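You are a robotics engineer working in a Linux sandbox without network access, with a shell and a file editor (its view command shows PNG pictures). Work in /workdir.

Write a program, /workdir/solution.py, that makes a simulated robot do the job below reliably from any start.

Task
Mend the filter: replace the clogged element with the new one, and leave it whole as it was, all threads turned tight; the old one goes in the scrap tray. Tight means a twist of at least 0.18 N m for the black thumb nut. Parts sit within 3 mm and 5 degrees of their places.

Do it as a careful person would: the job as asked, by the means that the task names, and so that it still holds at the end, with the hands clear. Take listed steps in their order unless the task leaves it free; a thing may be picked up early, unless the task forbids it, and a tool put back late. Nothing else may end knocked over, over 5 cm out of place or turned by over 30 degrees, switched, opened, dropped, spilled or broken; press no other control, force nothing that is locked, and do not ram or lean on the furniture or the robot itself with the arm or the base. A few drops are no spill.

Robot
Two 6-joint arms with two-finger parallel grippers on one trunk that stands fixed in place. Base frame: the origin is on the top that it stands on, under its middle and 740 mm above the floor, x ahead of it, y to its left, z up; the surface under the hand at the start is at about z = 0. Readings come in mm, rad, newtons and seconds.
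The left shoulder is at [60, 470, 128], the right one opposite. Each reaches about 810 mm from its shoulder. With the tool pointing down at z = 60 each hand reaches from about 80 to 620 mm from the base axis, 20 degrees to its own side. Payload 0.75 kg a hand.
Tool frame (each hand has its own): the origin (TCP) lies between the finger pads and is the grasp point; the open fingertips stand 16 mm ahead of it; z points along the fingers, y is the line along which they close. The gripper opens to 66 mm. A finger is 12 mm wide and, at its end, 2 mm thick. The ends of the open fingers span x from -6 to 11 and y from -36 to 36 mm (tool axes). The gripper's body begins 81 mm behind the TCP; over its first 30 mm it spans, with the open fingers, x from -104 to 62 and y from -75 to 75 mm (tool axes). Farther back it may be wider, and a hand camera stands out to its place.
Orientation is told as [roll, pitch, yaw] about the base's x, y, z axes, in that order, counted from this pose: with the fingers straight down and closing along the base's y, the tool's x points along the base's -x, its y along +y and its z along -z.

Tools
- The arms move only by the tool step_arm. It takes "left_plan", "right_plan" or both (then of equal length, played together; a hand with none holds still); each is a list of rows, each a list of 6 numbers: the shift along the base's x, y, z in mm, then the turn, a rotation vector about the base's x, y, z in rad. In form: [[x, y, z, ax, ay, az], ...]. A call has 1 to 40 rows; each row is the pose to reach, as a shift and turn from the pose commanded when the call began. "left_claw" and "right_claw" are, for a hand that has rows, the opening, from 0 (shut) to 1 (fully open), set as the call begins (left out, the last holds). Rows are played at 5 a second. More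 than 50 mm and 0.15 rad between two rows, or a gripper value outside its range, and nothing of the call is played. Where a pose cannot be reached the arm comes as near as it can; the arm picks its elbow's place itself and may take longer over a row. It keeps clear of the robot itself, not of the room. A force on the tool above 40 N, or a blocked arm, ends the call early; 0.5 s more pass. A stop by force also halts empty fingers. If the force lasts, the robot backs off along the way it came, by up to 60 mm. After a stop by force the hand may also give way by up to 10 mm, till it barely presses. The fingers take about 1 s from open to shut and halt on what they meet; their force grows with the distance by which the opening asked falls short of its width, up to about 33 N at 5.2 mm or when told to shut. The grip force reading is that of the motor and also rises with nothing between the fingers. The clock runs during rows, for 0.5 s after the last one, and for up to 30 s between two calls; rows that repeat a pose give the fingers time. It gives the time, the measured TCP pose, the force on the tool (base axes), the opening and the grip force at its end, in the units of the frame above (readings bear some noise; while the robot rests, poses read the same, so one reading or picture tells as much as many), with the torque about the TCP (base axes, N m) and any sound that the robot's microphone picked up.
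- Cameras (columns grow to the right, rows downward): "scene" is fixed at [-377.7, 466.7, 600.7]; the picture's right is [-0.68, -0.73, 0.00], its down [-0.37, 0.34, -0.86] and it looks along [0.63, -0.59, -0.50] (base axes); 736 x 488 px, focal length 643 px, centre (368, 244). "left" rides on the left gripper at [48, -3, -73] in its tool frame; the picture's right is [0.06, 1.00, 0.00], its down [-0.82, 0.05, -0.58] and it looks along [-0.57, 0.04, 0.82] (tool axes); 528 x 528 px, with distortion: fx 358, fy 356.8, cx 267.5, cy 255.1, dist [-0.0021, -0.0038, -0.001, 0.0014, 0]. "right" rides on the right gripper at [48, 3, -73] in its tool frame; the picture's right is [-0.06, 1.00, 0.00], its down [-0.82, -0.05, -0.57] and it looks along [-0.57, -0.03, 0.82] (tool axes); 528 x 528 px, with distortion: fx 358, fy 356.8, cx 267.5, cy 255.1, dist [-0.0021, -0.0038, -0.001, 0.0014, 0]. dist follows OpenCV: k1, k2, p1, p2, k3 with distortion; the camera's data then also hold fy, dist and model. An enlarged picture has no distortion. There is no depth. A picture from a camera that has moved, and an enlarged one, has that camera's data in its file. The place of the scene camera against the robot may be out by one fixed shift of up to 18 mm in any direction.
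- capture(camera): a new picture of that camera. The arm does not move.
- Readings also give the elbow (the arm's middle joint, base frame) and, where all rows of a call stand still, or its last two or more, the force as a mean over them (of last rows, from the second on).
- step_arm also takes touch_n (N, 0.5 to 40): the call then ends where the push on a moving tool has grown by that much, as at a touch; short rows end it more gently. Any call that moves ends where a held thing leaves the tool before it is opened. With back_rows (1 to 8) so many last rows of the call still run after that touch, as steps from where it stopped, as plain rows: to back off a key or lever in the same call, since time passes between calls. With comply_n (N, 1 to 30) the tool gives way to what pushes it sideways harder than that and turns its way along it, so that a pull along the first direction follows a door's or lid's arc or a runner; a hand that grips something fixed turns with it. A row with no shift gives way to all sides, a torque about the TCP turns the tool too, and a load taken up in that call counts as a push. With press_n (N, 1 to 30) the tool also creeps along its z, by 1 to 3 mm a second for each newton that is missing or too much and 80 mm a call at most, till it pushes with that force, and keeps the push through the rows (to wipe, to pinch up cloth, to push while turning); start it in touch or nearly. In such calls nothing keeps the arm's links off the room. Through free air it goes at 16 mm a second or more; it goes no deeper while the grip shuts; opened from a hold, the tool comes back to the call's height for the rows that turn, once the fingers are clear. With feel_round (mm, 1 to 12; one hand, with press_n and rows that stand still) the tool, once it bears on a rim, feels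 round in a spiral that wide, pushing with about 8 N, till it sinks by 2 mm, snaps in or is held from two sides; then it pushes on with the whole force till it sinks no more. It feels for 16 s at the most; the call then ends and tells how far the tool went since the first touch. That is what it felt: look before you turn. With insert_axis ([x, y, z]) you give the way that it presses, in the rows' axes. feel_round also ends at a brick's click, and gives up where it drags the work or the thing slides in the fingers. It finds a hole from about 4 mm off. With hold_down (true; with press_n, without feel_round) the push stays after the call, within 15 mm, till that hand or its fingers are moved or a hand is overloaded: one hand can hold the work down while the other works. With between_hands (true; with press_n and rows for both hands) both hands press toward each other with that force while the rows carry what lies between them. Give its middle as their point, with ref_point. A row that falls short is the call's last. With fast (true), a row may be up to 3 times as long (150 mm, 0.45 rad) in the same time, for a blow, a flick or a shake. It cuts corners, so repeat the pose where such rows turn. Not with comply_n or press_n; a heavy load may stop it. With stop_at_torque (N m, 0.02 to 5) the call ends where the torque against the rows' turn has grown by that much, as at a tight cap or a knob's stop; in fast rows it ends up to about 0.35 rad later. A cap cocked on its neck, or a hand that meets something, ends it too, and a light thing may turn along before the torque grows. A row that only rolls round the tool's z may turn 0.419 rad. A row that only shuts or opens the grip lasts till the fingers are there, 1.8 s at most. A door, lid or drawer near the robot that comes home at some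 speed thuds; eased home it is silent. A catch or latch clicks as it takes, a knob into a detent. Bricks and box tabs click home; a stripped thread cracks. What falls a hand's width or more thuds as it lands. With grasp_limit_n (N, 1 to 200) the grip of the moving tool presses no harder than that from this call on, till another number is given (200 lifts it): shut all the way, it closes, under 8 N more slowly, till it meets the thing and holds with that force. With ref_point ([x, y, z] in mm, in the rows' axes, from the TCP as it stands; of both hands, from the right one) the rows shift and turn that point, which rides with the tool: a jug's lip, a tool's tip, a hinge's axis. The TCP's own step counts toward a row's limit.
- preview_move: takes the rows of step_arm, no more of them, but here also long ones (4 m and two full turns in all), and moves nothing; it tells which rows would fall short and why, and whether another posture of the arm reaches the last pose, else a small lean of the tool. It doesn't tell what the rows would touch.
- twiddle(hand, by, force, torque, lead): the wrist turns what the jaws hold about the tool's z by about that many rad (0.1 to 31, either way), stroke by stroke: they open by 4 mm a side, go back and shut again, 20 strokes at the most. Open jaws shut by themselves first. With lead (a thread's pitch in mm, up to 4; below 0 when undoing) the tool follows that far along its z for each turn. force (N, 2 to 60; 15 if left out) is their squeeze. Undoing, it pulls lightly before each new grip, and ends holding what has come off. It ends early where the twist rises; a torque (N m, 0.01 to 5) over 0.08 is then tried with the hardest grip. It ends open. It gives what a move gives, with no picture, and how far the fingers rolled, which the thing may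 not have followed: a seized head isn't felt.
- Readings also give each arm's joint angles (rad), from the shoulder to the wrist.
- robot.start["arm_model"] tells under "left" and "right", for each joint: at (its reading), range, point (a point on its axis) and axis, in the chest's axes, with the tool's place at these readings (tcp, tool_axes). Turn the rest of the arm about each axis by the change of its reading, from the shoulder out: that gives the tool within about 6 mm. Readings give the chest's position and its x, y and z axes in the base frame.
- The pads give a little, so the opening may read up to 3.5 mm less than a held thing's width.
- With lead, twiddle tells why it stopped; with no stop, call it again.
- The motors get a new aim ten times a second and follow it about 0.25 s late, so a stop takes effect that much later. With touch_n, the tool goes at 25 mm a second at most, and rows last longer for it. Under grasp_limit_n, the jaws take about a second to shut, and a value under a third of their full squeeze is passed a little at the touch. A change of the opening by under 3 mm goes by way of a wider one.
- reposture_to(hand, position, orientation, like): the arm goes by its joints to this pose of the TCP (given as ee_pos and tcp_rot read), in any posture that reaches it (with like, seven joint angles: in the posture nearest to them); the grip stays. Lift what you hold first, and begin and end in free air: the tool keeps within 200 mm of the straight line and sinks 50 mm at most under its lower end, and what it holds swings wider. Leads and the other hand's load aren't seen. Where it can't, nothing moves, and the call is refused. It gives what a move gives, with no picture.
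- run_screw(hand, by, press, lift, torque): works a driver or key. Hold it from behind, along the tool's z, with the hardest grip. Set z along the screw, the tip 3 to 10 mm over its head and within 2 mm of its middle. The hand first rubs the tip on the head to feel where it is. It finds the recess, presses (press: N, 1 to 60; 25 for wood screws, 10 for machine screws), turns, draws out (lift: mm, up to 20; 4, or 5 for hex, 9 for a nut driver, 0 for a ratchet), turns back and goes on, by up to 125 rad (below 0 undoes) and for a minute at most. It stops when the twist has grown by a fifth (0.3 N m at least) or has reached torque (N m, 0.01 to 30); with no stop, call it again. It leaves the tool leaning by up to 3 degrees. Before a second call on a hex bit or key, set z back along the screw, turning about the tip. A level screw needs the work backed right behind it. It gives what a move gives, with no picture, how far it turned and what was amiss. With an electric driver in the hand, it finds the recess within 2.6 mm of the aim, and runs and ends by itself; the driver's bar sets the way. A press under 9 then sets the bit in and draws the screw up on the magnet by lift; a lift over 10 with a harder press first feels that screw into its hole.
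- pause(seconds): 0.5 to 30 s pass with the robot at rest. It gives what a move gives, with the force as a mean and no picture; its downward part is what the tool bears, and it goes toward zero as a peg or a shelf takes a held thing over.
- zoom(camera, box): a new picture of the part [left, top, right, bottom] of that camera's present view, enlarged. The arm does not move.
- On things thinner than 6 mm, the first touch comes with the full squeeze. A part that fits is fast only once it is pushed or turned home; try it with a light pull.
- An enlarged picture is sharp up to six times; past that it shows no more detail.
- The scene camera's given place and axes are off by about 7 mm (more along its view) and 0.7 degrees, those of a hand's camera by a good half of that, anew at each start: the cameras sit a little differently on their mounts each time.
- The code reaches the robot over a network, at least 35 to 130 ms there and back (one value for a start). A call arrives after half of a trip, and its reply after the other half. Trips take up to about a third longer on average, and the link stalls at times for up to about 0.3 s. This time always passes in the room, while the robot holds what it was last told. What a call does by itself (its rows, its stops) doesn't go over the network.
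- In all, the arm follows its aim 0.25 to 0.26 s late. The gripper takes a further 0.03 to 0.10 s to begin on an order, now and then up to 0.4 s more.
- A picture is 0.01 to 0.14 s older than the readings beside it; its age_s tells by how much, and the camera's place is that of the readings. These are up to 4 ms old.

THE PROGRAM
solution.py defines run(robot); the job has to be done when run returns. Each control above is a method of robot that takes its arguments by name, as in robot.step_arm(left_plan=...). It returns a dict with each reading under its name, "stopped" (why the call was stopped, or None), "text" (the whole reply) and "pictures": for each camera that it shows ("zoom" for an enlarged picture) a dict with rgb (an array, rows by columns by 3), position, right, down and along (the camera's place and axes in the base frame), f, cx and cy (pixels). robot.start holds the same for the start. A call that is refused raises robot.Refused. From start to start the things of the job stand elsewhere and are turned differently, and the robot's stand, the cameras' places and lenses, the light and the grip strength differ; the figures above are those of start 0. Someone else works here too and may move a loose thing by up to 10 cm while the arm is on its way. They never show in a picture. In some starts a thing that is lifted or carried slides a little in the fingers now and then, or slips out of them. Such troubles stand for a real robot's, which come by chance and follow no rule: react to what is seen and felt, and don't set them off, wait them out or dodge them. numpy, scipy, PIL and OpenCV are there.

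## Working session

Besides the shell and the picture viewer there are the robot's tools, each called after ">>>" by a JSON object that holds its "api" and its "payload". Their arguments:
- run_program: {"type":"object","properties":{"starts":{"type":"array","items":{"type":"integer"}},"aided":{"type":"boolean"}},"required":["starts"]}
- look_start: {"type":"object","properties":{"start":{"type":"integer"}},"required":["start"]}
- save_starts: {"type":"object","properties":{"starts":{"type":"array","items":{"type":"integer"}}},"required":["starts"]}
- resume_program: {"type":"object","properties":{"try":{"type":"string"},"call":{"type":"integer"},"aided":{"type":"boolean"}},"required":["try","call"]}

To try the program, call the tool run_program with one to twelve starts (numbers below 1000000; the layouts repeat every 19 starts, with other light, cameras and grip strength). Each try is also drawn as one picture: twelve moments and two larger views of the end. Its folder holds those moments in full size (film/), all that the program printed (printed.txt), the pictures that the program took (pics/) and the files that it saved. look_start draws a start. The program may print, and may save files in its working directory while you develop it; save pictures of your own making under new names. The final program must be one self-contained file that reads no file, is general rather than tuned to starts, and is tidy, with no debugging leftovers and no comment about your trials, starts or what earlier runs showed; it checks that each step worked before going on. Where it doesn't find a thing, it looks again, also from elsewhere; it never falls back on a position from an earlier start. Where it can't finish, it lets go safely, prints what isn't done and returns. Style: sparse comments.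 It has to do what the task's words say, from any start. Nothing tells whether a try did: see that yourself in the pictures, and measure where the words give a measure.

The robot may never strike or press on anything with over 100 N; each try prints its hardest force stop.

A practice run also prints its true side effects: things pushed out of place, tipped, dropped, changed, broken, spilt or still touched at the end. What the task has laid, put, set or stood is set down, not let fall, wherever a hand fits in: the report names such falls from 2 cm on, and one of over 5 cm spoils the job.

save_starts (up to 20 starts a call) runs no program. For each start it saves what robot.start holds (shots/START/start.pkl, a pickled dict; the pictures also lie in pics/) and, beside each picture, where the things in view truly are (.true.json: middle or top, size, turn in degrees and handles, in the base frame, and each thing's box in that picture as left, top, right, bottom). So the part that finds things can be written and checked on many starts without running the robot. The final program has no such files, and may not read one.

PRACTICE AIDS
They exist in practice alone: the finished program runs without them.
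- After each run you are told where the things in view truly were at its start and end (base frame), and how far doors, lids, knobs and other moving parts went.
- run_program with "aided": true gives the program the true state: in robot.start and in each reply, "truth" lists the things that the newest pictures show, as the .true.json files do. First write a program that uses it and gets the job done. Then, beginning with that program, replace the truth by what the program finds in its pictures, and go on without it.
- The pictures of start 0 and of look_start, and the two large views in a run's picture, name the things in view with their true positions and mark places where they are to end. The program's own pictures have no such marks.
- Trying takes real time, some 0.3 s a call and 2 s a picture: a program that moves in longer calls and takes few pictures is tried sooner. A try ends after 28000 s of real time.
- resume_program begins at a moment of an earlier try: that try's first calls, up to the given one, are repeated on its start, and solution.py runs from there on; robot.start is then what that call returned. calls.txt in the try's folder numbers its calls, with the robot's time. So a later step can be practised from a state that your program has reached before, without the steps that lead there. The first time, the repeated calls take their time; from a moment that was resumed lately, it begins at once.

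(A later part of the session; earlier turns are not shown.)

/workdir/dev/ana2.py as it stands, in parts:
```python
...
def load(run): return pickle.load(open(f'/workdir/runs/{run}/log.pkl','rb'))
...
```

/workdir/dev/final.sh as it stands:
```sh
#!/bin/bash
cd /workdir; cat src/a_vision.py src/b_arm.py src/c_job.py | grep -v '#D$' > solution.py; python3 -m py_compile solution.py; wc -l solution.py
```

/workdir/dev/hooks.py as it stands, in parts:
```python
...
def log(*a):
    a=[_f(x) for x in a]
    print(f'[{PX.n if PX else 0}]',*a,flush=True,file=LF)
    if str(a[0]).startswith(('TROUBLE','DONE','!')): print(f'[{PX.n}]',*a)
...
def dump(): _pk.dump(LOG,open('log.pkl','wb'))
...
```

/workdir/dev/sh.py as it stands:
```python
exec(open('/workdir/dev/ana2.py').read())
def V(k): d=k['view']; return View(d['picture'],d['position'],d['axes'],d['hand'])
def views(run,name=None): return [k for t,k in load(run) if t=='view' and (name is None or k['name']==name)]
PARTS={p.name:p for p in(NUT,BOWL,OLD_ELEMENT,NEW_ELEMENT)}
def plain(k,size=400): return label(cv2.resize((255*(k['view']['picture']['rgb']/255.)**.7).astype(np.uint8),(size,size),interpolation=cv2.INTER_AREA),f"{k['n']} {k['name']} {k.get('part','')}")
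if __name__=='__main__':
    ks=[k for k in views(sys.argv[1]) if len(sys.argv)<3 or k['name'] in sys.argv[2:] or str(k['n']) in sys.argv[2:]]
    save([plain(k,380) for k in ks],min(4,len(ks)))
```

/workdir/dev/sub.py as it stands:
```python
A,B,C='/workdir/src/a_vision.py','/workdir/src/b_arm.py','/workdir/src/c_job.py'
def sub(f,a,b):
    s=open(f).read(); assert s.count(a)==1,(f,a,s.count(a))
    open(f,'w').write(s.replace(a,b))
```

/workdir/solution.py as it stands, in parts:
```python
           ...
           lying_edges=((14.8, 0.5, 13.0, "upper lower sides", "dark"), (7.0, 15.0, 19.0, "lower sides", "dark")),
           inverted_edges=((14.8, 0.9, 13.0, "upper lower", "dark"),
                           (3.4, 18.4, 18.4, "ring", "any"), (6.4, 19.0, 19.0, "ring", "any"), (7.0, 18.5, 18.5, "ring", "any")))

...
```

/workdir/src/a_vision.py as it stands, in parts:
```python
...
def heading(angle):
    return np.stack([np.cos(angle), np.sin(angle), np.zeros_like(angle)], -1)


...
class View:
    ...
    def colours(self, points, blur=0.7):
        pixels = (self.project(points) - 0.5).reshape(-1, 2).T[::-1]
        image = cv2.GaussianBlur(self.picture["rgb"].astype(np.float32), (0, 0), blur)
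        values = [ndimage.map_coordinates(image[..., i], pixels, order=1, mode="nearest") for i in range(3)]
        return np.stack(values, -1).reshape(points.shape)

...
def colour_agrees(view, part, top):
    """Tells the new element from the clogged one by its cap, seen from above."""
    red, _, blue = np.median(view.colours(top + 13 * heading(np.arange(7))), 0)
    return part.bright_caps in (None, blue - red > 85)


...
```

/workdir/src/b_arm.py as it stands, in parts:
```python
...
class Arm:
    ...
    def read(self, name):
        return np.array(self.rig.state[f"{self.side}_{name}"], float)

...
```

>>> {"api": "resume_program", "payload": {"try": "056_start71281", "call": 121, "aided": true}}

```text
start 71281: the program ran to its end; ended at 420 s after 110 calls; force stops 0; side effects: none; picture: runs/058_start71281/film.png
truly, at the start (base frame, mm): element middle [258.0, -220.0, 28.0], turned -116.0 degrees; clear filter bowl middle [205.0, -10.0, 80.0], turned -90.0 degrees; black thumb nut middle [205.0, -10.0, 126.0], turned -90.0 degrees; clogged element middle [205.0, -10.0, 79.0], turned -90.0 degrees; scrap tray top [239.0, 205.0, 4.0], turned -109.0 degrees; scrap tray middle [239.0, 205.0, 18.0], turned -109.0 degrees; filter leaflet middle [532.0, 33.0, 133.0], turned -99.0 degrees
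truly, at the end (base frame, mm): element middle [281.0, -293.0, 28.0], turned -123.0 degrees; clear filter bowl middle [305.0, -132.0, 36.0], turned -90.0 degrees; black thumb nut middle [237.0, -151.0, 10.0], turned -55.0 degrees; clogged element middle [245.0, 207.0, 24.0], turned 45.0 degrees; scrap tray top [239.0, 205.0, 4.0], turned -109.0 degrees; scrap tray middle [239.0, 205.0, 18.0], turned -109.0 degrees; small yellow-capped cup middle [411.0, 560.0, 79.0], turned 169.0 degrees; medium yellow-capped cup middle [383.0, 625.0, 84.0], turned 95.0 degrees; large blue-capped cup middle [407.0, 690.0, 88.0], turned -50.0 degrees; filter leaflet middle [532.0, 33.0, 133.0], turned -99.0 degrees
[126] ! inject the new element is no longer in its place
[129] ! result True new element T[ 281 -293   28] tilt 0 yaw -123.0 t 226.80
[147] ! dropped thumb nut T[ 237 -151   10] tilt 0 yaw -55.0
[162] !  make out thumb nut [245.0 -135.0 14.5] 0.59 [-0.0 -0.0 1.0]
[162] ! result True thumb nut T[ 237 -151   10] tilt 0 yaw -55.0 t 296.40
[191] ! dropped clogged element T[338  51  20] tilt 90 yaw -107.0
[201] !  make out clogged element [330.0 65.0 19.5] 0.58 [-0.9 0.3 0.0]
[229] !  make out clogged element [235.0 220.0 19.5] 0.67 [-0.7 0.7 0.0]
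[231] ! result True clogged element T[245 207  24] tilt 90 yaw 45.0 t 419.80
```

```bash
cd /workdir && cat > dev/t102.py <<'E'
exec(open('/workdir/dev/sh.py').read().split("if __name__")[0])
import glob,os,re
out=[]
for d in sorted(glob.glob('/workdir/runs/0[45][0-9]_start*')):
    run=os.path.basename(d)
    if run[:3] not in('046','047','048','049','050','051','056'): continue
    L=load(run); txt=open(d+'/log.txt').read()
    looks={k['n']:k for t,k in L if t=='look'}
    for m in re.finditer(r'\[(\d+)\] +spy (new element|clogged element) \[(\S+) (\S+) (\S+)\] (\S+) (\S+)',txt):
        n=int(m[1]); 
        if float(m[7])<.6 or n not in looks: continue
        v=V(looks[n]); top=np.array([float(m[i]) for i in(3,4,5)])
        c=np.median(v.colours(top+13*heading(np.arange(7))),0)
        out.append((m[2],run,n,*c))
pickle.dump(out,open('/tmp/caps.pkl','wb'))
E
OMP_NUM_THREADS=1 python3 dev/t102.py; python3 - <<'E'
import pickle,numpy as np
o=pickle.load(open('/tmp/caps.pkl','rb'))
for name in('new element','clogged element'):
    r=[x for x in o if x[0]==name]; r.sort(key=lambda x:x[5]-x[3])
    print(name,len(r))
    for x in (r[:14]+r[-3:] if name[0]=='n' else r[:4]+r[-14:]): print('  ',x[1],x[2],np.round(x[3:]),'b-r',round(x[5]-x[3]),'ratio',round((x[5]-x[3])/(x[5]+x[3]),2), 'b/g',round(x[5]/x[4],2))
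    q=np.array([(x[5]-x[3])/(x[5]+x[3]) for x in r]); print('  ratio pct',np.percentile(q,[0,2,10,50,90,98,100]).round(2))
E
```

```text
new element 191
   051_start58069 14 [10. 53. 88.] b-r 78 ratio 0.79 b/g 1.65
   051_start58069 18 [10. 55. 93.] b-r 83 ratio 0.8 b/g 1.69
   051_start58069 157 [ 12.  63. 104.] b-r 92 ratio 0.79 b/g 1.66
   051_start58069 159 [ 19.  71. 117.] b-r 98 ratio 0.72 b/g 1.64
   046_start214 18 [ 19.  85. 141.] b-r 121 ratio 0.76 b/g 1.66
   048_start21736 16 [ 21.  86. 143.] b-r 122 ratio 0.75 b/g 1.66
   049_start41554 14 [ 25.  89. 150.] b-r 126 ratio 0.72 b/g 1.7
   048_start21736 157 [ 24.  91. 150.] b-r 126 ratio 0.72 b/g 1.65
   049_start38251 16 [ 23.  88. 149.] b-r 126 ratio 0.73 b/g 1.7
   049_start41554 163 [ 29.  94. 156.] b-r 127 ratio 0.69 b/g 1.67
   056_start73483 175 [ 29.  94. 159.] b-r 130 ratio 0.69 b/g 1.68
   047_start17332 14 [ 20.  85. 150.] b-r 130 ratio 0.77 b/g 1.76
   048_start29443 168 [ 38. 102. 168.] b-r 131 ratio 0.63 b/g 1.65
   048_start29443 168 [ 38. 102. 168.] b-r 131 ratio 0.63 b/g 1.65
   049_start39352 16 [ 31. 118. 217.] b-r 187 ratio 0.75 b/g 1.85
   049_start39352 160 [ 35. 123. 227.] b-r 191 ratio 0.73 b/g 1.84
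   049_start39352 160 [ 35. 124. 227.] b-r 192 ratio 0.73 b/g 1.84
  ratio pct [0.51 0.54 0.6  0.69 0.76 0.79 0.8 ]
clogged element 93
   049_start32746 166 [47. 59. 69.] b-r 23 ratio 0.19 b/g 1.18
   056_start76786 155 [62. 79. 91.] b-r 28 ratio 0.18 b/g 1.15
   051_start67978 160 [ 73.  91. 106.] b-r 32 ratio 0.18 b/g 1.16
   046_start214 161 [67. 82. 99.] b-r 33 ratio 0.2 b/g 1.21
   050_start53665 162 [ 88. 110. 146.] b-r 58 ratio 0.25 b/g 1.33
   051_start61372 153 [ 75. 105. 133.] b-r 58 ratio 0.28 b/g 1.27
   056_start80089 148 [ 71. 102. 131.] b-r 60 ratio 0.3 b/g 1.29
   056_start72382 146 [ 84. 110. 145.] b-r 61 ratio 0.26 b/g 1.32
   049_start31645 157 [ 68.  95. 129.] b-r 61 ratio 0.31 b/g 1.36
   047_start10726 168 [ 87. 117. 149.] b-r 62 ratio 0.26 b/g 1.27
   049_start36049 153 [ 65.  92. 128.] b-r 64 ratio 0.33 b/g 1.39
   049_start39352 156 [ 67.  94. 132.] b-r 65 ratio 0.33 b/g 1.4
   049_start37150 160 [ 88. 118. 156.] b-r 68 ratio 0.28 b/g 1.33
   049_start32746 166 [ 25.  72. 117.] b-r 92 ratio 0.65 b/g 1.62
   049_start32746 166 [ 25.  72. 117.] b-r 92 ratio 0.65 b/g 1.62
   047_start11827 159 [ 30. 104. 168.] b-r 138 ratio 0.7 b/g 1.62
   056_start74584 155 [ 54. 143. 219.] b-r 165 ratio 0.61 b/g 1.54
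   050_start53665 162 [ 48. 134. 238.] b-r 191 ratio 0.67 b/g 1.78
  ratio pct [0.17 0.17 0.19 0.24 0.33 0.65 0.7 ]
```

```bash
cd /workdir && python3 - <<'E'
exec(open('/workdir/dev/sub.py').read())
sub(A, 'blue - red > 85)', 'blue > 1.9 * red + 28)')
import pickle,numpy as np
o=pickle.load(open('/tmp/caps.pkl','rb'))
for name in('new element','clogged element'):
    m=np.sort([x[5]-1.9*x[3]-28 for x in o if x[0]==name]); print(name,m[:6].round(),m[-10:].round())
E
cat dev/stat.py; python3 dev/stat.py 046 047 048 049 050 051 056; grep -h "mount" runs/04[6-9]*/log.txt runs/05[016]*/log.txt | awk '{print $NF}' | sort -n | head -8 | xargs; grep -h "nut?" runs/04[6-9]*/log.txt runs/05[016]*/log.txt | awk '{print $NF}' | sort -n | uniq -c | xargs; grep -h " mark " runs/04[6-9]*/log.txt runs/05[016]*/log.txt | awk '{print $NF}' | sort -n | head -12 | xargs;  grep "  screws" runs/04[6-9]*/log.txt runs/05[016]*/log.txt | cut -d/ -f2 | uniq -c | xargs
```

```text
new element [41. 45. 53. 53. 57. 60.] [112. 114. 116. 116. 118. 118. 126. 131. 132. 132.]
clogged element [-83. -78. -74. -71. -71. -70.] [-23. -22. -21. -19. -17.  41.  41.  83.  89. 120.]
import glob,re,collections,sys,numpy as np
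S=collections.defaultdict(list)
for f in sorted(sum((glob.glob(f'/workdir/runs/{p}*/log.txt') for p in sys.argv[1:]),[])):
    for l in open(f):
        m=re.match(r'\[(\d+)\]\s+(pinpoint|load) (thumb nut|bowl|new element|clogged element) (.*)',l)
        if m:
            r=re.search(r'\] (\d\.\d\d)',m[4])
            S[m[2],m[3]].append((float(r[1]) if r else 0,f.split('/')[3].replace('_start','/')+':'+m[1]))
for k,v in S.items():
    v.sort(); print(k,len(v),np.percentile([x[0] for x in v],[10,50]).round(2),' '.join(f'{a}@{b}' for a,b in v[:14] if a<.7))
('pinpoint', 'thumb nut') 343 [0.74 0.79] 0@048/16231:238 0@048/28342:224 0@049/41554:222 0@050/54766:232 0.2@047/18433:213 0.62@051/56968:311 0.63@051/56968:280 0.65@051/56968:338 0.65@051/56968:353 0.66@051/56968:325 0.67@051/56968:295 0.68@047/9625:243
('load', 'thumb nut') 169 [0.81 0.83] 0.68@056/81190:77
('pinpoint', 'bowl') 519 [0.71 0.78] 0@046/7423:197 0@051/61372:186 0@051/66877:199 0.02@047/8524:206 0.11@047/10726:205 0.13@051/56968:198 0.14@049/43756:187 0.55@051/65776:120 0.58@050/56968:103 0.58@050/56968:119 0.58@051/58069:221 0.59@050/56968:111 0.61@046/212:93 0.62@050/52564:101
('load', 'bowl') 178 [0.75 0.82] 0.69@050/56968:138
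('pinpoint', 'clogged element') 252 [0.81 0.86] 
('load', 'clogged element') 86 [0.92 0.96] 
('pinpoint', 'new element') 260 [0.84 0.91] 0@046/216:177 0@046/216:189 0@046/216:201 0@046/216:212 0@046/216:224 0@046/216:236 0@046/216:249 0@046/217:163 0@056/71281:166 0.25@050/51463:158
('load', 'new element') 88 [0.94 0.96] 
now now now now now now now now
1 0.57 1 0.80 1 0.85 1 0.86 1 0.89 1 0.90 3 0.92 1 0.93 4 0.94 4 0.95 2 0.96 2 0.97 3 0.98 4 0.99 62 1.00
0.65 0.65 0.65 0.65 0.65 0.67 0.67 0.67 0.67 0.67 0.67 0.67
1 046_start218 1 047_start11827 1 048_start14029 1 049_start32746 1 050_start53665 1 056_start74584
```

```bash
cd /workdir && grep -h "\] mount" runs/04[6-9]*/log.txt runs/05[016]*/log.txt | awk '{print $NF}' | sort -n | head -10 | xargs; cp -r src old/src_059; dev/final.sh; grep -n "#D\|log(\|keep(\|trail(\|snap(\|brief(\|truth\|open(" solution.py; awk 'length>125' solution.py | wc -l; python3 - <<'E'
import ast,re,builtins
src=open('/workdir/solution.py').read(); t=ast.parse(src)
defs=[n.name for n in ast.walk(t) if isinstance(n,(ast.FunctionDef,ast.ClassDef))]+[x.id for n in ast.walk(t) if isinstance(n,ast.Assign) for x in n.targets if isinstance(x,ast.Name) and x.id.isupper()]
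print('unused',[d for d in defs if len(re.findall(r'\b'+d+r'\b',src))<2])
for f in ast.walk(t):
    if isinstance(f,ast.FunctionDef):
        st={n.id for n in ast.walk(f) if isinstance(n,ast.Name) and isinstance(n.ctx,ast.Store)}|{a.arg for a in f.args.args}
        ld={n.id for n in ast.walk(f) if isinstance(n,ast.Name) and isinstance(n.ctx,ast.Load)}
        u=st-ld-{'_','self'}
        if u: print(f.name,u)
names={n.id for n in ast.walk(t) if isinstance(n,ast.Name) and isinstance(n.ctx,ast.Load)}
bound={n.id for n in ast.walk(t) if isinstance(n,ast.Name) and isinstance(n.ctx,ast.Store)}|set(defs)|{a.arg for n in ast.walk(t) if isinstance(n,ast.arguments) for a in n.args+[x for x in (n.vararg,n.kwarg) if x]}|{(a.asname or a.name) for n in ast.walk(t) if isinstance(n,(ast.Import,ast.ImportFrom)) for a in n.names}|set(dir(builtins))|{n.name for n in ast.walk(t) if isinstance(n,ast.ExceptHandler)}
print('unbound',names-bound)
E
```

```text
0.44 0.44 0.46 0.50 0.50 0.57 0.64 0.64 0.65 0.65
1503 solution.py
1
unused []
unbound set()
```

```bash
cd /workdir && for f in runs/04[6-9]*/log.txt runs/05[016]*/log.txt; do if [ $(grep -c "\] mount" $f) -gt 2 ]; then echo $(basename $(dirname $f)) $(grep "\] mount" $f | cut -d' ' -f3-); fi; done; awk 'length>125' solution.py
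```

```text
046_start215 left [8.3 0.9 -0.2] 0.50 left [8.3 0.5 -0.8] 0.50 right [5.7 2.0 -4.4] 0.64 right [5.4 2.2 -4.3] 0.64
046_start216 left [-0.6 -4.3 2.4] 0.69 left [-0.6 -4.5 2.0] 0.70 right [4.0 -3.3 -0.7] 0.99
047_start216 left [-0.6 -4.2 2.5] 0.69 left [-0.9 -4.6 2.1] 0.70 right [4.3 -3.2 -0.5] 1.00
049_start37150 left [3.7 -4.2 -2.0] 1.00 right [-3.1 1.4 -4.3] 0.69 right [-4.0 1.2 -3.2] 0.94
049_start38251 left [5.1 -3.7 -3.8] 0.65 left [5.1 -3.4 -3.8] 0.65 right [2.5 0.6 -5.0] 0.99
050_start56968 left [-0.9 -1.8 3.5] 0.46 left [-2.2 -2.5 2.6] 0.68 right [-5.7 -3.9 7.6] 0.99
051_start56968 left [-0.9 -2.0 3.5] 0.44 left [-2.2 -2.5 2.7] 0.67 right [-5.7 -3.8 7.6] 0.99
051_start59170 left [0.2 1.6 6.4] 0.73 right [-6.0 4.7 2.8] 0.57 right [-6.0 5.0 2.9] 0.65
056_start56968 left [-0.9 -2.0 3.5] 0.44 left [-2.3 -2.6 2.6] 0.67 right [-5.8 -3.9 7.3] 0.99
                           (3.4, 18.4, 18.4, "ring", "any"), (6.4, 19.0, 19.0, "ring", "any"), (7.0, 18.5, 18.5, "ring", "any")))
```

```bash
cd /workdir && python3 - <<'E'
exec(open('/workdir/dev/sub.py').read())
sub(A, '''           inverted_edges=((14.8, 0.9, 13.0, "upper lower", "dark"),
                           (3.4, 18.4, 18.4, "ring", "any"), (6.4, 19.0, 19.0, "ring", "any"), (7.0, 18.5, 18.5, "ring", "any")))''',
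'''           inverted_edges=((14.8, 0.9, 13.0, "upper lower", "dark"), (3.4, 18.4, 18.4, "ring", "any"),
                           (6.4, 19.0, 19.0, "ring", "any"), (7.0, 18.5, 18.5, "ring", "any")))''')
E
dev/final.sh; cp solution.py old/final_a.py; md5sum solution.py
```

```text
1503 solution.py
a5d0237ca279850b9c0767dff691a7ae  solution.py
```

>>> {"api": "run_program", "payload": {"starts": [82291,83392,84493,85594,86695,87796,88897,89998,91099,92200,93301,94402]}}

```text
start 82291: the program ran to its end; ended at 566 s after 310 calls; force stops 0; side effects: none; picture: runs/059_start82291/film.png
truly, at the start (base frame, mm): element middle [302.0, 32.0, 28.0], turned 51.0 degrees; clear filter bowl middle [255.0, -60.0, 80.0], turned -90.0 degrees; black thumb nut middle [255.0, -60.0, 126.0], turned -90.0 degrees; clogged element middle [255.0, -60.0, 79.0], turned -90.0 degrees; scrap tray top [254.0, 190.0, 4.0], turned -75.0 degrees; scrap tray middle [254.0, 190.0, 18.0], turned -75.0 degrees; filter leaflet middle [565.0, -43.0, 133.0], turned -71.0 degrees; small yellow-capped cup middle [461.0, 510.0, 79.0], turned 169.0 degrees
truly, at the end (base frame, mm): element middle [255.0, -59.0, 79.0], turned -8.0 degrees; clear filter bowl middle [255.0, -61.0, 80.0], turned -89.0 degrees; black thumb nut middle [255.0, -60.0, 125.0], turned 74.0 degrees; clogged element middle [253.0, 182.0, 32.0], turned -76.0 degrees; scrap tray top [255.0, 189.0, 4.0], turned -76.0 degrees; scrap tray middle [255.0, 189.0, 18.0], turned -76.0 degrees
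Looking again: the bowl is no longer in its place.
The filter is mended.

start 83392: the program ran to its end; ended at 565 s after 313 calls; force stops 0; side effects: none; picture: runs/059_start83392/film.png
truly, at the start (base frame, mm): element middle [192.0, -146.0, 28.0], turned -69.0 degrees; clear filter bowl middle [155.0, -10.0, 80.0], turned -90.0 degrees; black thumb nut middle [155.0, -10.0, 126.0], turned -90.0 degrees; clogged element middle [155.0, -10.0, 79.0], turned -90.0 degrees; scrap tray top [84.0, 151.0, 4.0], turned -99.0 degrees; filter leaflet middle [410.0, -22.0, 133.0], turned -85.0 degrees; scrap tray middle [84.0, 151.0, 18.0], turned -99.0 degrees
truly, at the end (base frame, mm): element middle [156.0, -10.0, 79.0], turned -69.0 degrees; clear filter bowl middle [155.0, -11.0, 80.0], turned -90.0 degrees; black thumb nut middle [155.0, -10.0, 125.0], turned -139.0 degrees; clogged element middle [88.0, 151.0, 32.0], turned -120.0 degrees; scrap tray top [84.0, 149.0, 4.0], turned -99.0 degrees; scrap tray middle [84.0, 149.0, 18.0], turned -99.0 degrees; filter leaflet middle [410.0, -22.0, 133.0], turned -85.0 degrees
The filter is mended.

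start 84493: the program ran to its end; ended at 537 s after 294 calls; force stops 0; side effects: none; picture: runs/059_start84493/film.png
truly, at the start (base frame, mm): element middle [258.0, -204.0, 28.0], turned 82.0 degrees; clear filter bowl middle [205.0, -10.0, 80.0], turned -90.0 degrees; black thumb nut middle [205.0, -10.0, 126.0], turned -90.0 degrees; clogged element middle [205.0, -10.0, 79.0], turned -90.0 degrees; scrap tray top [161.0, 153.0, 4.0], turned -62.0 degrees; filter leaflet middle [457.0, -102.0, 133.0], turned -79.0 degrees; scrap tray middle [161.0, 153.0, 18.0], turned -62.0 degrees
truly, at the end (base frame, mm): element middle [206.0, -10.0, 79.0], turned 82.0 degrees; clear filter bowl middle [205.0, -11.0, 80.0], turned -142.0 degrees; black thumb nut middle [205.0, -10.0, 125.0], turned 49.0 degrees; clogged element middle [163.0, 154.0, 32.0], turned -91.0 degrees; scrap tray top [161.0, 152.0, 4.0], turned -62.0 degrees; scrap tray middle [161.0, 152.0, 18.0], turned -62.0 degrees; filter leaflet middle [457.0, -102.0, 133.0], turned -79.0 degrees
The filter is mended.

start 85594: the program ran to its end; ended at 557 s after 318 calls; force stops 0; side effects: none; picture: runs/059_start85594/film.png
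truly, at the start (base frame, mm): element middle [266.0, -139.0, 28.0], turned -18.0 degrees; clear filter bowl middle [205.0, -10.0, 80.0], turned -90.0 degrees; black thumb nut middle [205.0, -10.0, 126.0], turned -90.0 degrees; clogged element middle [205.0, -10.0, 79.0], turned -90.0 degrees; filter leaflet middle [530.0, 27.0, 133.0], turned -100.0 degrees; scrap tray middle [90.0, 162.0, 18.0], turned -58.0 degrees
truly, at the end (base frame, mm): element middle [205.0, -10.0, 79.0], turned -18.0 degrees; clear filter bowl middle [205.0, -10.0, 80.0], turned -90.0 degrees; black thumb nut middle [205.0, -10.0, 125.0], turned 98.0 degrees; clogged element middle [89.0, 161.0, 32.0], turned -105.0 degrees; small yellow-capped cup middle [411.0, 560.0, 79.0], turned 169.0 degrees; medium yellow-capped cup middle [383.0, 625.0, 84.0], turned 95.0 degrees; scrap tray middle [90.0, 161.0, 18.0], turned -58.0 degrees; large blue-capped cup middle [407.0, 690.0, 88.0], turned -50.0 degrees
The filter is mended.

start 86695: the program ran to its end; ended at 523 s after 293 calls; force stops 0; side effects: none; picture: runs/059_start86695/film.png
truly, at the start (base frame, mm): element middle [169.0, -256.0, 28.0], turned 32.0 degrees; clear filter bowl middle [205.0, -10.0, 80.0], turned -90.0 degrees; black thumb nut middle [205.0, -10.0, 126.0], turned -90.0 degrees; clogged element middle [205.0, -10.0, 79.0], turned -90.0 degrees; filter leaflet middle [492.0, 58.0, 133.0], turned -97.0 degrees; scrap tray middle [103.0, 213.0, 18.0], turned -87.0 degrees
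truly, at the end (base frame, mm): element middle [205.0, -11.0, 79.0], turned 30.0 degrees; clear filter bowl middle [205.0, -10.0, 80.0], turned -89.0 degrees; black thumb nut middle [205.0, -10.0, 125.0], turned 105.0 degrees; clogged element middle [109.0, 212.0, 32.0], turned -105.0 degrees; small yellow-capped cup middle [411.0, 560.0, 79.0], turned 169.0 degrees; scrap tray middle [103.0, 213.0, 18.0], turned -87.0 degrees; medium yellow-capped cup middle [383.0, 625.0, 84.0], turned 95.0 degrees; large blue-capped cup middle [407.0, 690.0, 88.0], turned -50.0 degrees; filter leaflet middle [492.0, 58.0, 133.0], turned -97.0 degrees
The filter is mended.

start 87796: the program ran to its end; ended at 571 s after 315 calls; force stops 0; side effects: none; picture: runs/059_start87796/film.png
truly, at the start (base frame, mm): element middle [316.0, -290.0, 28.0], turned -47.0 degrees; clear filter bowl middle [255.0, -10.0, 80.0], turned -90.0 degrees; black thumb nut middle [255.0, -10.0, 126.0], turned -90.0 degrees; clogged element middle [255.0, -10.0, 79.0], turned -90.0 degrees; scrap tray top [274.0, 223.0, 4.0], turned -121.0 degrees; filter leaflet middle [505.0, 67.0, 133.0], turned -88.0 degrees; scrap tray middle [274.0, 223.0, 18.0], turned -121.0 degrees
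truly, at the end (base frame, mm): element middle [254.0, -10.0, 79.0], turned -47.0 degrees; clear filter bowl middle [255.0, -10.0, 80.0], turned -99.0 degrees; black thumb nut middle [255.0, -10.0, 125.0], turned -176.0 degrees; clogged element middle [272.0, 228.0, 32.0], turned -105.0 degrees; scrap tray top [273.0, 223.0, 4.0], turned -121.0 degrees; scrap tray middle [273.0, 223.0, 18.0], turned -121.0 degrees; small yellow-capped cup middle [461.0, 560.0, 79.0], turned 169.0 degrees; medium yellow-capped cup middle [433.0, 625.0, 84.0], turned 95.0 degrees; filter leaflet middle [505.0, 67.0, 133.0], turned -88.0 degrees; large blue-capped cup middle [457.0, 690.0, 88.0], turned -50.0 degrees
The filter is mended.

start 88897: the program ran to its end; ended at 561 s after 304 calls; force stops 0; side effects: none; picture: runs/059_start88897/film.png
truly, at the start (base frame, mm): element middle [163.0, -119.0, 28.0], turned -72.0 degrees; clear filter bowl middle [255.0, -60.0, 80.0], turned -90.0 degrees; black thumb nut middle [255.0, -60.0, 126.0], turned -90.0 degrees; clogged element middle [255.0, -60.0, 79.0], turned -90.0 degrees; scrap tray top [230.0, 159.0, 4.0], turned -78.0 degrees; scrap tray middle [230.0, 159.0, 18.0], turned -78.0 degrees; filter leaflet middle [551.0, -98.0, 133.0], turned -72.0 degrees
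truly, at the end (base frame, mm): element middle [255.0, -59.0, 79.0], turned 63.0 degrees; clear filter bowl middle [255.0, -61.0, 80.0], turned -90.0 degrees; black thumb nut middle [255.0, -60.0, 125.0], turned 78.0 degrees; clogged element middle [234.0, 154.0, 32.0], turned -59.0 degrees; scrap tray top [231.0, 156.0, 4.0], turned -78.0 degrees; scrap tray middle [231.0, 156.0, 18.0], turned -78.0 degrees; filter leaflet middle [551.0, -98.0, 133.0], turned -72.0 degrees
The filter is mended.

start 89998: the program ran to its end; ended at 543 s after 300 calls; force stops 0; side effects: none; picture: runs/059_start89998/film.png
truly, at the start (base frame, mm): element middle [176.0, -206.0, 28.0], turned 66.0 degrees; clear filter bowl middle [155.0, -10.0, 80.0], turned -90.0 degrees; black thumb nut middle [155.0, -10.0, 126.0], turned -90.0 degrees; clogged element middle [155.0, -10.0, 79.0], turned -90.0 degrees; scrap tray top [100.0, 205.0, 4.0], turned -106.0 degrees; filter leaflet middle [448.0, -87.0, 133.0], turned -71.0 degrees; scrap tray middle [100.0, 205.0, 18.0], turned -106.0 degrees
truly, at the end (base frame, mm): element middle [155.0, -10.0, 79.0], turned 65.0 degrees; clear filter bowl middle [156.0, -10.0, 80.0], turned -90.0 degrees; black thumb nut middle [155.0, -10.0, 125.0], turned 114.0 degrees; clogged element middle [100.0, 202.0, 32.0], turned -106.0 degrees; scrap tray top [100.0, 204.0, 4.0], turned -106.0 degrees; scrap tray middle [100.0, 204.0, 18.0], turned -106.0 degrees; filter leaflet middle [448.0, -87.0, 133.0], turned -71.0 degrees
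The filter is mended.

start 91099: the program ran to its end; ended at 537 s after 309 calls; force stops 1, the hardest at 40 N; side effects: none; picture: runs/059_start91099/film.png
truly, at the start (base frame, mm): element middle [224.0, -284.0, 28.0], turned -67.0 degrees; clear filter bowl middle [205.0, -60.0, 80.0], turned -90.0 degrees; black thumb nut middle [205.0, -60.0, 126.0], turned -90.0 degrees; clogged element middle [205.0, -60.0, 79.0], turned -90.0 degrees; scrap tray top [222.0, 147.0, 4.0], turned -85.0 degrees; small yellow-capped cup middle [411.0, 510.0, 79.0], turned 169.0 degrees; medium yellow-capped cup middle [383.0, 575.0, 84.0], turned 95.0 degrees; large blue-capped cup middle [407.0, 640.0, 88.0], turned -50.0 degrees; filter leaflet middle [476.0, -199.0, 133.0], turned -89.0 degrees
truly, at the end (base frame, mm): element middle [205.0, -61.0, 79.0], turned -66.0 degrees; clear filter bowl middle [205.0, -60.0, 80.0], turned -90.0 degrees; black thumb nut middle [205.0, -60.0, 125.0], turned 146.0 degrees; clogged element middle [224.0, 140.0, 32.0], turned -75.0 degrees; scrap tray top [223.0, 145.0, 4.0], turned -85.0 degrees; small yellow-capped cup middle [411.0, 510.0, 79.0], turned 169.0 degrees; filter leaflet middle [476.0, -199.0, 133.0], turned -89.0 degrees; medium yellow-capped cup middle [383.0, 575.0, 84.0], turned 95.0 degrees; scrap tray middle [223.0, 145.0, 18.0], turned -85.0 degrees
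The filter is mended.

start 92200: the program ran to its end; ended at 552 s after 306 calls; force stops 0; side effects: none; picture: runs/059_start92200/film.png
truly, at the start (base frame, mm): element middle [258.0, -220.0, 28.0], turned -116.0 degrees; clear filter bowl middle [205.0, -10.0, 80.0], turned -90.0 degrees; black thumb nut middle [205.0, -10.0, 126.0], turned -90.0 degrees; clogged element middle [205.0, -10.0, 79.0], turned -90.0 degrees; scrap tray top [239.0, 205.0, 4.0], turned -109.0 degrees; scrap tray middle [239.0, 205.0, 18.0], turned -109.0 degrees; filter leaflet middle [532.0, 33.0, 133.0], turned -99.0 degrees
truly, at the end (base frame, mm): element middle [205.0, -11.0, 79.0], turned -131.0 degrees; clear filter bowl middle [205.0, -11.0, 80.0], turned -90.0 degrees; black thumb nut middle [205.0, -10.0, 125.0], turned 44.0 degrees; clogged element middle [241.0, 202.0, 32.0], turned -75.0 degrees; scrap tray top [239.0, 205.0, 4.0], turned -109.0 degrees; scrap tray middle [239.0, 205.0, 18.0], turned -109.0 degrees
The filter is mended.

start 93301: the program ran to its end; ended at 567 s after 304 calls; force stops 0; side effects: none; picture: runs/059_start93301/film.png
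truly, at the start (base frame, mm): element middle [190.0, -194.0, 28.0], turned -127.0 degrees; clear filter bowl middle [255.0, -110.0, 80.0], turned -90.0 degrees; black thumb nut middle [255.0, -110.0, 126.0], turned -90.0 degrees; clogged element middle [255.0, -110.0, 79.0], turned -90.0 degrees; scrap tray top [290.0, 87.0, 4.0], turned -69.0 degrees; scrap tray middle [290.0, 87.0, 18.0], turned -69.0 degrees; filter leaflet middle [585.0, -146.0, 133.0], turned -106.0 degrees
truly, at the end (base frame, mm): element middle [256.0, -109.0, 79.0], turned 26.0 degrees; clear filter bowl middle [255.0, -110.0, 80.0], turned -90.0 degrees; black thumb nut middle [255.0, -110.0, 125.0], turned 93.0 degrees; clogged element middle [297.0, 85.0, 32.0], turned -59.0 degrees; scrap tray top [292.0, 84.0, 4.0], turned -69.0 degrees; scrap tray middle [292.0, 84.0, 18.0], turned -69.0 degrees; filter leaflet middle [585.0, -146.0, 133.0], turned -106.0 degrees
The filter is mended.

start 94402: the program ran to its end; ended at 540 s after 304 calls; force stops 0; side effects: none; picture: runs/059_start94402/film.png
truly, at the start (base frame, mm): element middle [88.0, -216.0, 28.0], turned -130.0 degrees; clear filter bowl middle [205.0, -10.0, 80.0], turned -90.0 degrees; black thumb nut middle [205.0, -10.0, 126.0], turned -90.0 degrees; clogged element middle [205.0, -10.0, 79.0], turned -90.0 degrees; scrap tray top [92.0, 180.0, 4.0], turned -79.0 degrees; filter leaflet middle [472.0, -160.0, 133.0], turned -82.0 degrees; scrap tray middle [92.0, 180.0, 18.0], turned -79.0 degrees
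truly, at the end (base frame, mm): element middle [205.0, -9.0, 79.0], turned -159.0 degrees; clear filter bowl middle [205.0, -10.0, 80.0], turned -90.0 degrees; black thumb nut middle [205.0, -10.0, 125.0], turned 163.0 degrees; clogged element middle [96.0, 185.0, 32.0], turned -105.0 degrees; scrap tray top [92.0, 180.0, 4.0], turned -79.0 degrees; filter leaflet middle [472.0, -160.0, 133.0], turned -82.0 degrees; scrap tray middle [92.0, 180.0, 18.0], turned -79.0 degrees
The filter is mended.
```

```bash
cd /workdir; md5sum solution.py old/final_a.py; ls runs | tail -15; ls runs/059_start91099; cat runs/059_start91099/printed.txt | head -30; grep -n -i -E "stop|force" runs/059_start91099/calls.txt | head -40
```

```text
a5d0237ca279850b9c0767dff691a7ae  solution.py
a5d0237ca279850b9c0767dff691a7ae  old/final_a.py
056_start81190
057_start80089
058_start71281
059_start82291
059_start83392
059_start84493
059_start85594
059_start86695
059_start87796
059_start88897
059_start89998
059_start91099
059_start92200
059_start93301
059_start94402
calls.txt
film
film.png
pics
printed.txt
solution.py
The filter is mended.
```

```bash
cd /workdir; head -5 runs/059_start91099/calls.txt; wc -l runs/059_start91099/calls.txt; ls runs/059_start91099/film; cut -c1-200 runs/059_start91099/calls.txt | awk 'NR%1==0' | head -330 | cut -c1-110 | sed -n 1,20p
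```

```text
1 0.8 s reposture_to
2 3.6 s step_arm
3 3.6 s capture
4 4.8 s reposture_to
5 7.2 s step_arm
309 runs/059_start91099/calls.txt
00_0s.png
01_27s.png
02_51s.png
03_82s.png
04_108s.png
05_134s.png
06_169s.png
07_212s.png
08_273s.png
09_363s.png
10_449s.png
11_537s.png
1 0.8 s reposture_to
2 3.6 s step_arm
3 3.6 s capture
4 4.8 s reposture_to
5 7.2 s step_arm
6 7.2 s capture
7 13.6 s step_arm
8 13.6 s capture
9 15.4 s step_arm
10 15.5 s zoom
11 17.7 s step_arm
12 17.8 s zoom
13 20.3 s step_arm
14 20.4 s capture
15 23.0 s step_arm
16 23.0 s capture
17 27.1 s step_arm
18 27.1 s capture
19 30.0 s step_arm
20 30.0 s capture
```

View /workdir/runs/059_start91099/film.png

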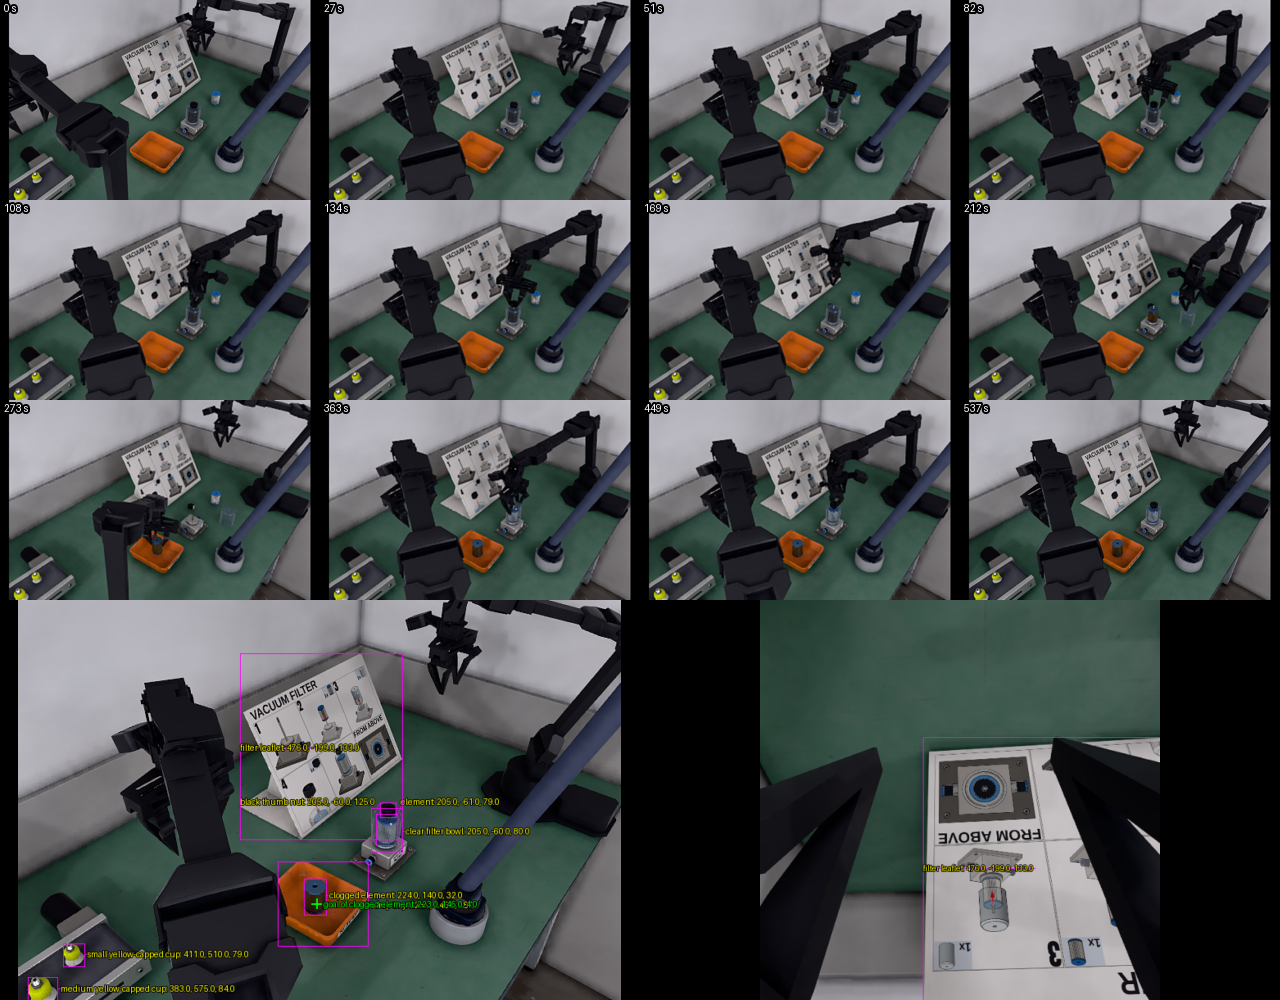

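```bash
cd /workdir; awk '{printf "%s:%s:%s  ", $1,$2,$4; if (NR%8==0) print ""}' runs/059_start91099/calls.txt; echo; cat dev/mk.sh dev/final.sh dev/lg.sh; ls runs/059_start91099/pics | wc -l
```

```text
1:0.8:reposture_to  2:3.6:step_arm  3:3.6:capture  4:4.8:reposture_to  5:7.2:step_arm  6:7.2:capture  7:13.6:step_arm  8:13.6:capture  
9:15.4:step_arm  10:15.5:zoom  11:17.7:step_arm  12:17.8:zoom  13:20.3:step_arm  14:20.4:capture  15:23.0:step_arm  16:23.0:capture  
17:27.1:step_arm  18:27.1:capture  19:30.0:step_arm  20:30.0:capture  21:32.5:step_arm  22:32.5:capture  23:37.9:step_arm  24:37.9:zoom  
25:38.1:zoom  26:39.9:step_arm  27:41.2:step_arm  28:42.6:step_arm  29:44.2:step_arm  30:45.2:step_arm  31:46.1:step_arm  32:47.1:step_arm  
33:48.1:step_arm  34:49.1:step_arm  35:50.6:step_arm  36:54.0:step_arm  37:55.2:step_arm  38:58.9:step_arm  39:59.9:step_arm  40:61.4:step_arm  
41:65.0:step_arm  42:66.2:step_arm  43:69.6:step_arm  44:70.5:step_arm  45:71.5:step_arm  46:73.1:step_arm  47:76.7:step_arm  48:77.8:step_arm  
49:81.2:step_arm  50:82.2:step_arm  51:83.8:step_arm  52:87.2:step_arm  53:88.3:step_arm  54:91.7:step_arm  55:93.3:step_arm  56:96.7:step_arm  
57:98.2:step_arm  58:101.7:step_arm  59:102.7:step_arm  60:104.2:step_arm  61:105.0:step_arm  62:108.4:step_arm  63:109.5:step_arm  64:110.7:step_arm  
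65:114.1:step_arm  66:114.9:step_arm  67:115.9:step_arm  68:116.8:step_arm  69:117.8:step_arm  70:118.8:step_arm  71:120.4:step_arm  72:121.3:step_arm  
73:124.7:step_arm  74:125.9:step_arm  75:127.1:step_arm  76:130.8:step_arm  77:131.6:step_arm  78:133.1:step_arm  79:133.9:step_arm  80:137.3:step_arm  
81:138.5:step_arm  82:139.7:step_arm  83:140.4:step_arm  84:141.5:step_arm  85:150.1:step_arm  86:152.9:step_arm  87:154.2:step_arm  88:154.3:zoom  
89:158.7:step_arm  90:161.7:step_arm  91:162.5:reposture_to  92:163.9:step_arm  93:165.2:step_arm  94:166.8:step_arm  95:168.8:step_arm  96:170.2:step_arm  
97:170.3:capture  98:174.3:step_arm  99:174.3:zoom  100:174.5:zoom  101:177.1:step_arm  102:177.1:zoom  103:179.8:step_arm  104:182.4:step_arm  
105:182.5:zoom  106:184.3:step_arm  107:185.3:step_arm  108:186.2:step_arm  109:187.2:step_arm  110:188.2:step_arm  111:189.2:step_arm  112:190.1:step_arm  
113:191.8:step_arm  114:196.0:step_arm  115:196.9:step_arm  116:199.5:step_arm  117:200.9:step_arm  118:200.9:zoom  119:205.6:step_arm  120:208.2:step_arm  
121:209.0:reposture_to  122:210.1:step_arm  123:211.7:step_arm  124:213.1:step_arm  125:215.9:step_arm  126:216.0:capture  127:220.2:step_arm  128:226.6:step_arm  
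129:226.6:zoom  130:229.3:step_arm  131:229.4:zoom  132:235.5:step_arm  133:235.6:capture  134:238.0:step_arm  135:238.1:capture  136:242.3:step_arm  
137:242.4:zoom  138:242.5:zoom  139:245.4:step_arm  140:246.3:step_arm  141:246.4:zoom  142:248.1:step_arm  143:251.2:step_arm  144:251.4:zoom  
145:252.7:step_arm  146:253.7:step_arm  147:254.8:step_arm  148:255.8:step_arm  149:256.8:step_arm  150:257.9:step_arm  151:259.4:step_arm  152:263.2:step_arm  
153:264.1:step_arm  154:267.3:step_arm  155:268.7:step_arm  156:268.8:capture  157:268.9:zoom  158:273.4:step_arm  159:276.4:step_arm  160:277.2:reposture_to  
161:278.6:step_arm  162:280.2:step_arm  163:281.8:step_arm  164:283.4:step_arm  165:285.6:step_arm  166:285.6:capture  167:285.9:capture  168:289.1:step_arm  
169:291.4:step_arm  170:291.5:capture  171:294.4:step_arm  172:296.0:step_arm  173:296.0:zoom  174:297.5:step_arm  175:300.2:step_arm  176:300.3:zoom  
177:301.5:step_arm  178:303.1:step_arm  179:304.4:step_arm  180:306.6:step_arm  181:310.0:step_arm  182:310.1:zoom  183:310.5:zoom  184:311.9:step_arm  
185:312.9:step_arm  186:313.9:step_arm  187:314.9:step_arm  188:315.9:step_arm  189:316.8:step_arm  190:317.8:step_arm  191:318.8:step_arm  192:327.1:step_arm  
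193:327.8:reposture_to  194:329.2:step_arm  195:330.8:step_arm  196:332.0:step_arm  197:333.9:step_arm  198:334.0:zoom  199:334.1:zoom  200:337.5:step_arm  
201:337.6:capture  202:341.4:step_arm  203:342.8:step_arm  204:342.8:zoom  205:344.4:step_arm  206:347.0:step_arm  207:347.1:zoom  208:348.4:step_arm  
209:349.8:step_arm  210:351.2:step_arm  211:353.4:step_arm  212:355.9:step_arm  213:356.0:zoom  214:356.4:zoom  215:357.6:step_arm  216:361.2:step_arm  
217:362.2:step_arm  218:363.1:step_arm  219:364.1:step_arm  220:365.1:step_arm  221:366.1:step_arm  222:369.3:step_arm  223:370.0:reposture_to  224:371.2:step_arm  
225:372.8:step_arm  226:374.7:step_arm  227:374.8:zoom  228:374.9:zoom  229:377.6:step_arm  230:377.7:capture  231:383.1:step_arm  232:385.0:step_arm  
233:385.1:zoom  234:386.5:step_arm  235:387.4:step_arm  236:388.4:step_arm  237:390.3:step_arm  238:390.4:zoom  239:392.4:step_arm  240:393.8:step_arm  
241:396.0:step_arm  242:398.4:step_arm  243:398.4:zoom  244:398.8:zoom  245:401.6:step_arm  246:403.0:step_arm  247:404.0:step_arm  248:405.0:step_arm  
249:405.9:step_arm  250:406.9:step_arm  251:407.9:step_arm  252:408.9:step_arm  253:411.1:step_arm  254:411.8:reposture_to  255:412.6:step_arm  256:416.2:step_arm  
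257:417.4:step_arm  258:418.2:reposture_to  259:419.5:step_arm  260:422.9:step_arm  261:423.9:step_arm  262:425.5:step_arm  263:431.8:step_arm  264:433.1:step_arm  
265:436.7:step_arm  266:438.3:step_arm  267:444.5:step_arm  268:445.9:step_arm  269:449.2:step_arm  270:450.2:step_arm  271:451.8:step_arm  272:457.9:step_arm  
273:459.1:step_arm  274:462.6:step_arm  275:463.6:step_arm  276:465.1:step_arm  277:473.1:step_arm  278:474.3:step_arm  279:477.7:step_arm  280:478.6:step_arm  
281:480.0:step_arm  282:487.6:step_arm  283:488.8:step_arm  284:492.1:step_arm  285:493.2:step_arm  286:494.2:step_arm  287:495.8:step_arm  288:501.8:step_arm  
289:503.1:step_arm  290:506.5:step_arm  291:507.5:step_arm  292:509.1:step_arm  293:513.0:step_arm  294:513.8:reposture_to  295:515.0:step_arm  296:516.0:step_arm  
297:517.1:step_arm  298:518.1:step_arm  299:519.1:step_arm  300:520.1:step_arm  301:521.0:step_arm  302:522.2:step_arm  303:523.6:step_arm  304:525.0:step_arm  
305:526.9:step_arm  306:532.1:step_arm  307:532.2:zoom  308:532.4:zoom  309:537.0:step_arm  
#!/bin/bash
# builds a development solution.py from the hooks, the source and any further parts (which may define main)
cd /workdir; cat dev/hooks.py src/a_vision.py src/b_arm.py src/c_job.py | sed 's/^def run(robot):/def main(robot):/' > solution.py
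cat /dev/null "$@" >> solution.py
cat >> solution.py <<'EOF2'

def run(robot):
    try: main(Proxy(robot))
    finally: dump()
EOF2
#!/bin/bash
cd /workdir; cat src/a_vision.py src/b_arm.py src/c_job.py | grep -v '#D$' > solution.py; python3 -m py_compile solution.py; wc -l solution.py
#!/bin/bash
# lg.sh run from to
awk -v a=${2:-0} -v b=${3:-9999} '{n=substr($1,2)+0; if(n>=a&&n<=b) print}' /workdir/runs/$1/log.txt | grep -v "settle\|grasp " | sed 's/stopped in row/stop/; s/(right hand): //; s/(left hand): //; s/the force on the tool changed by as much as was asked.*got//; s/the force on the tool changed by as.*/touch/; s/  */ /g' | cut -c1-170
112
```

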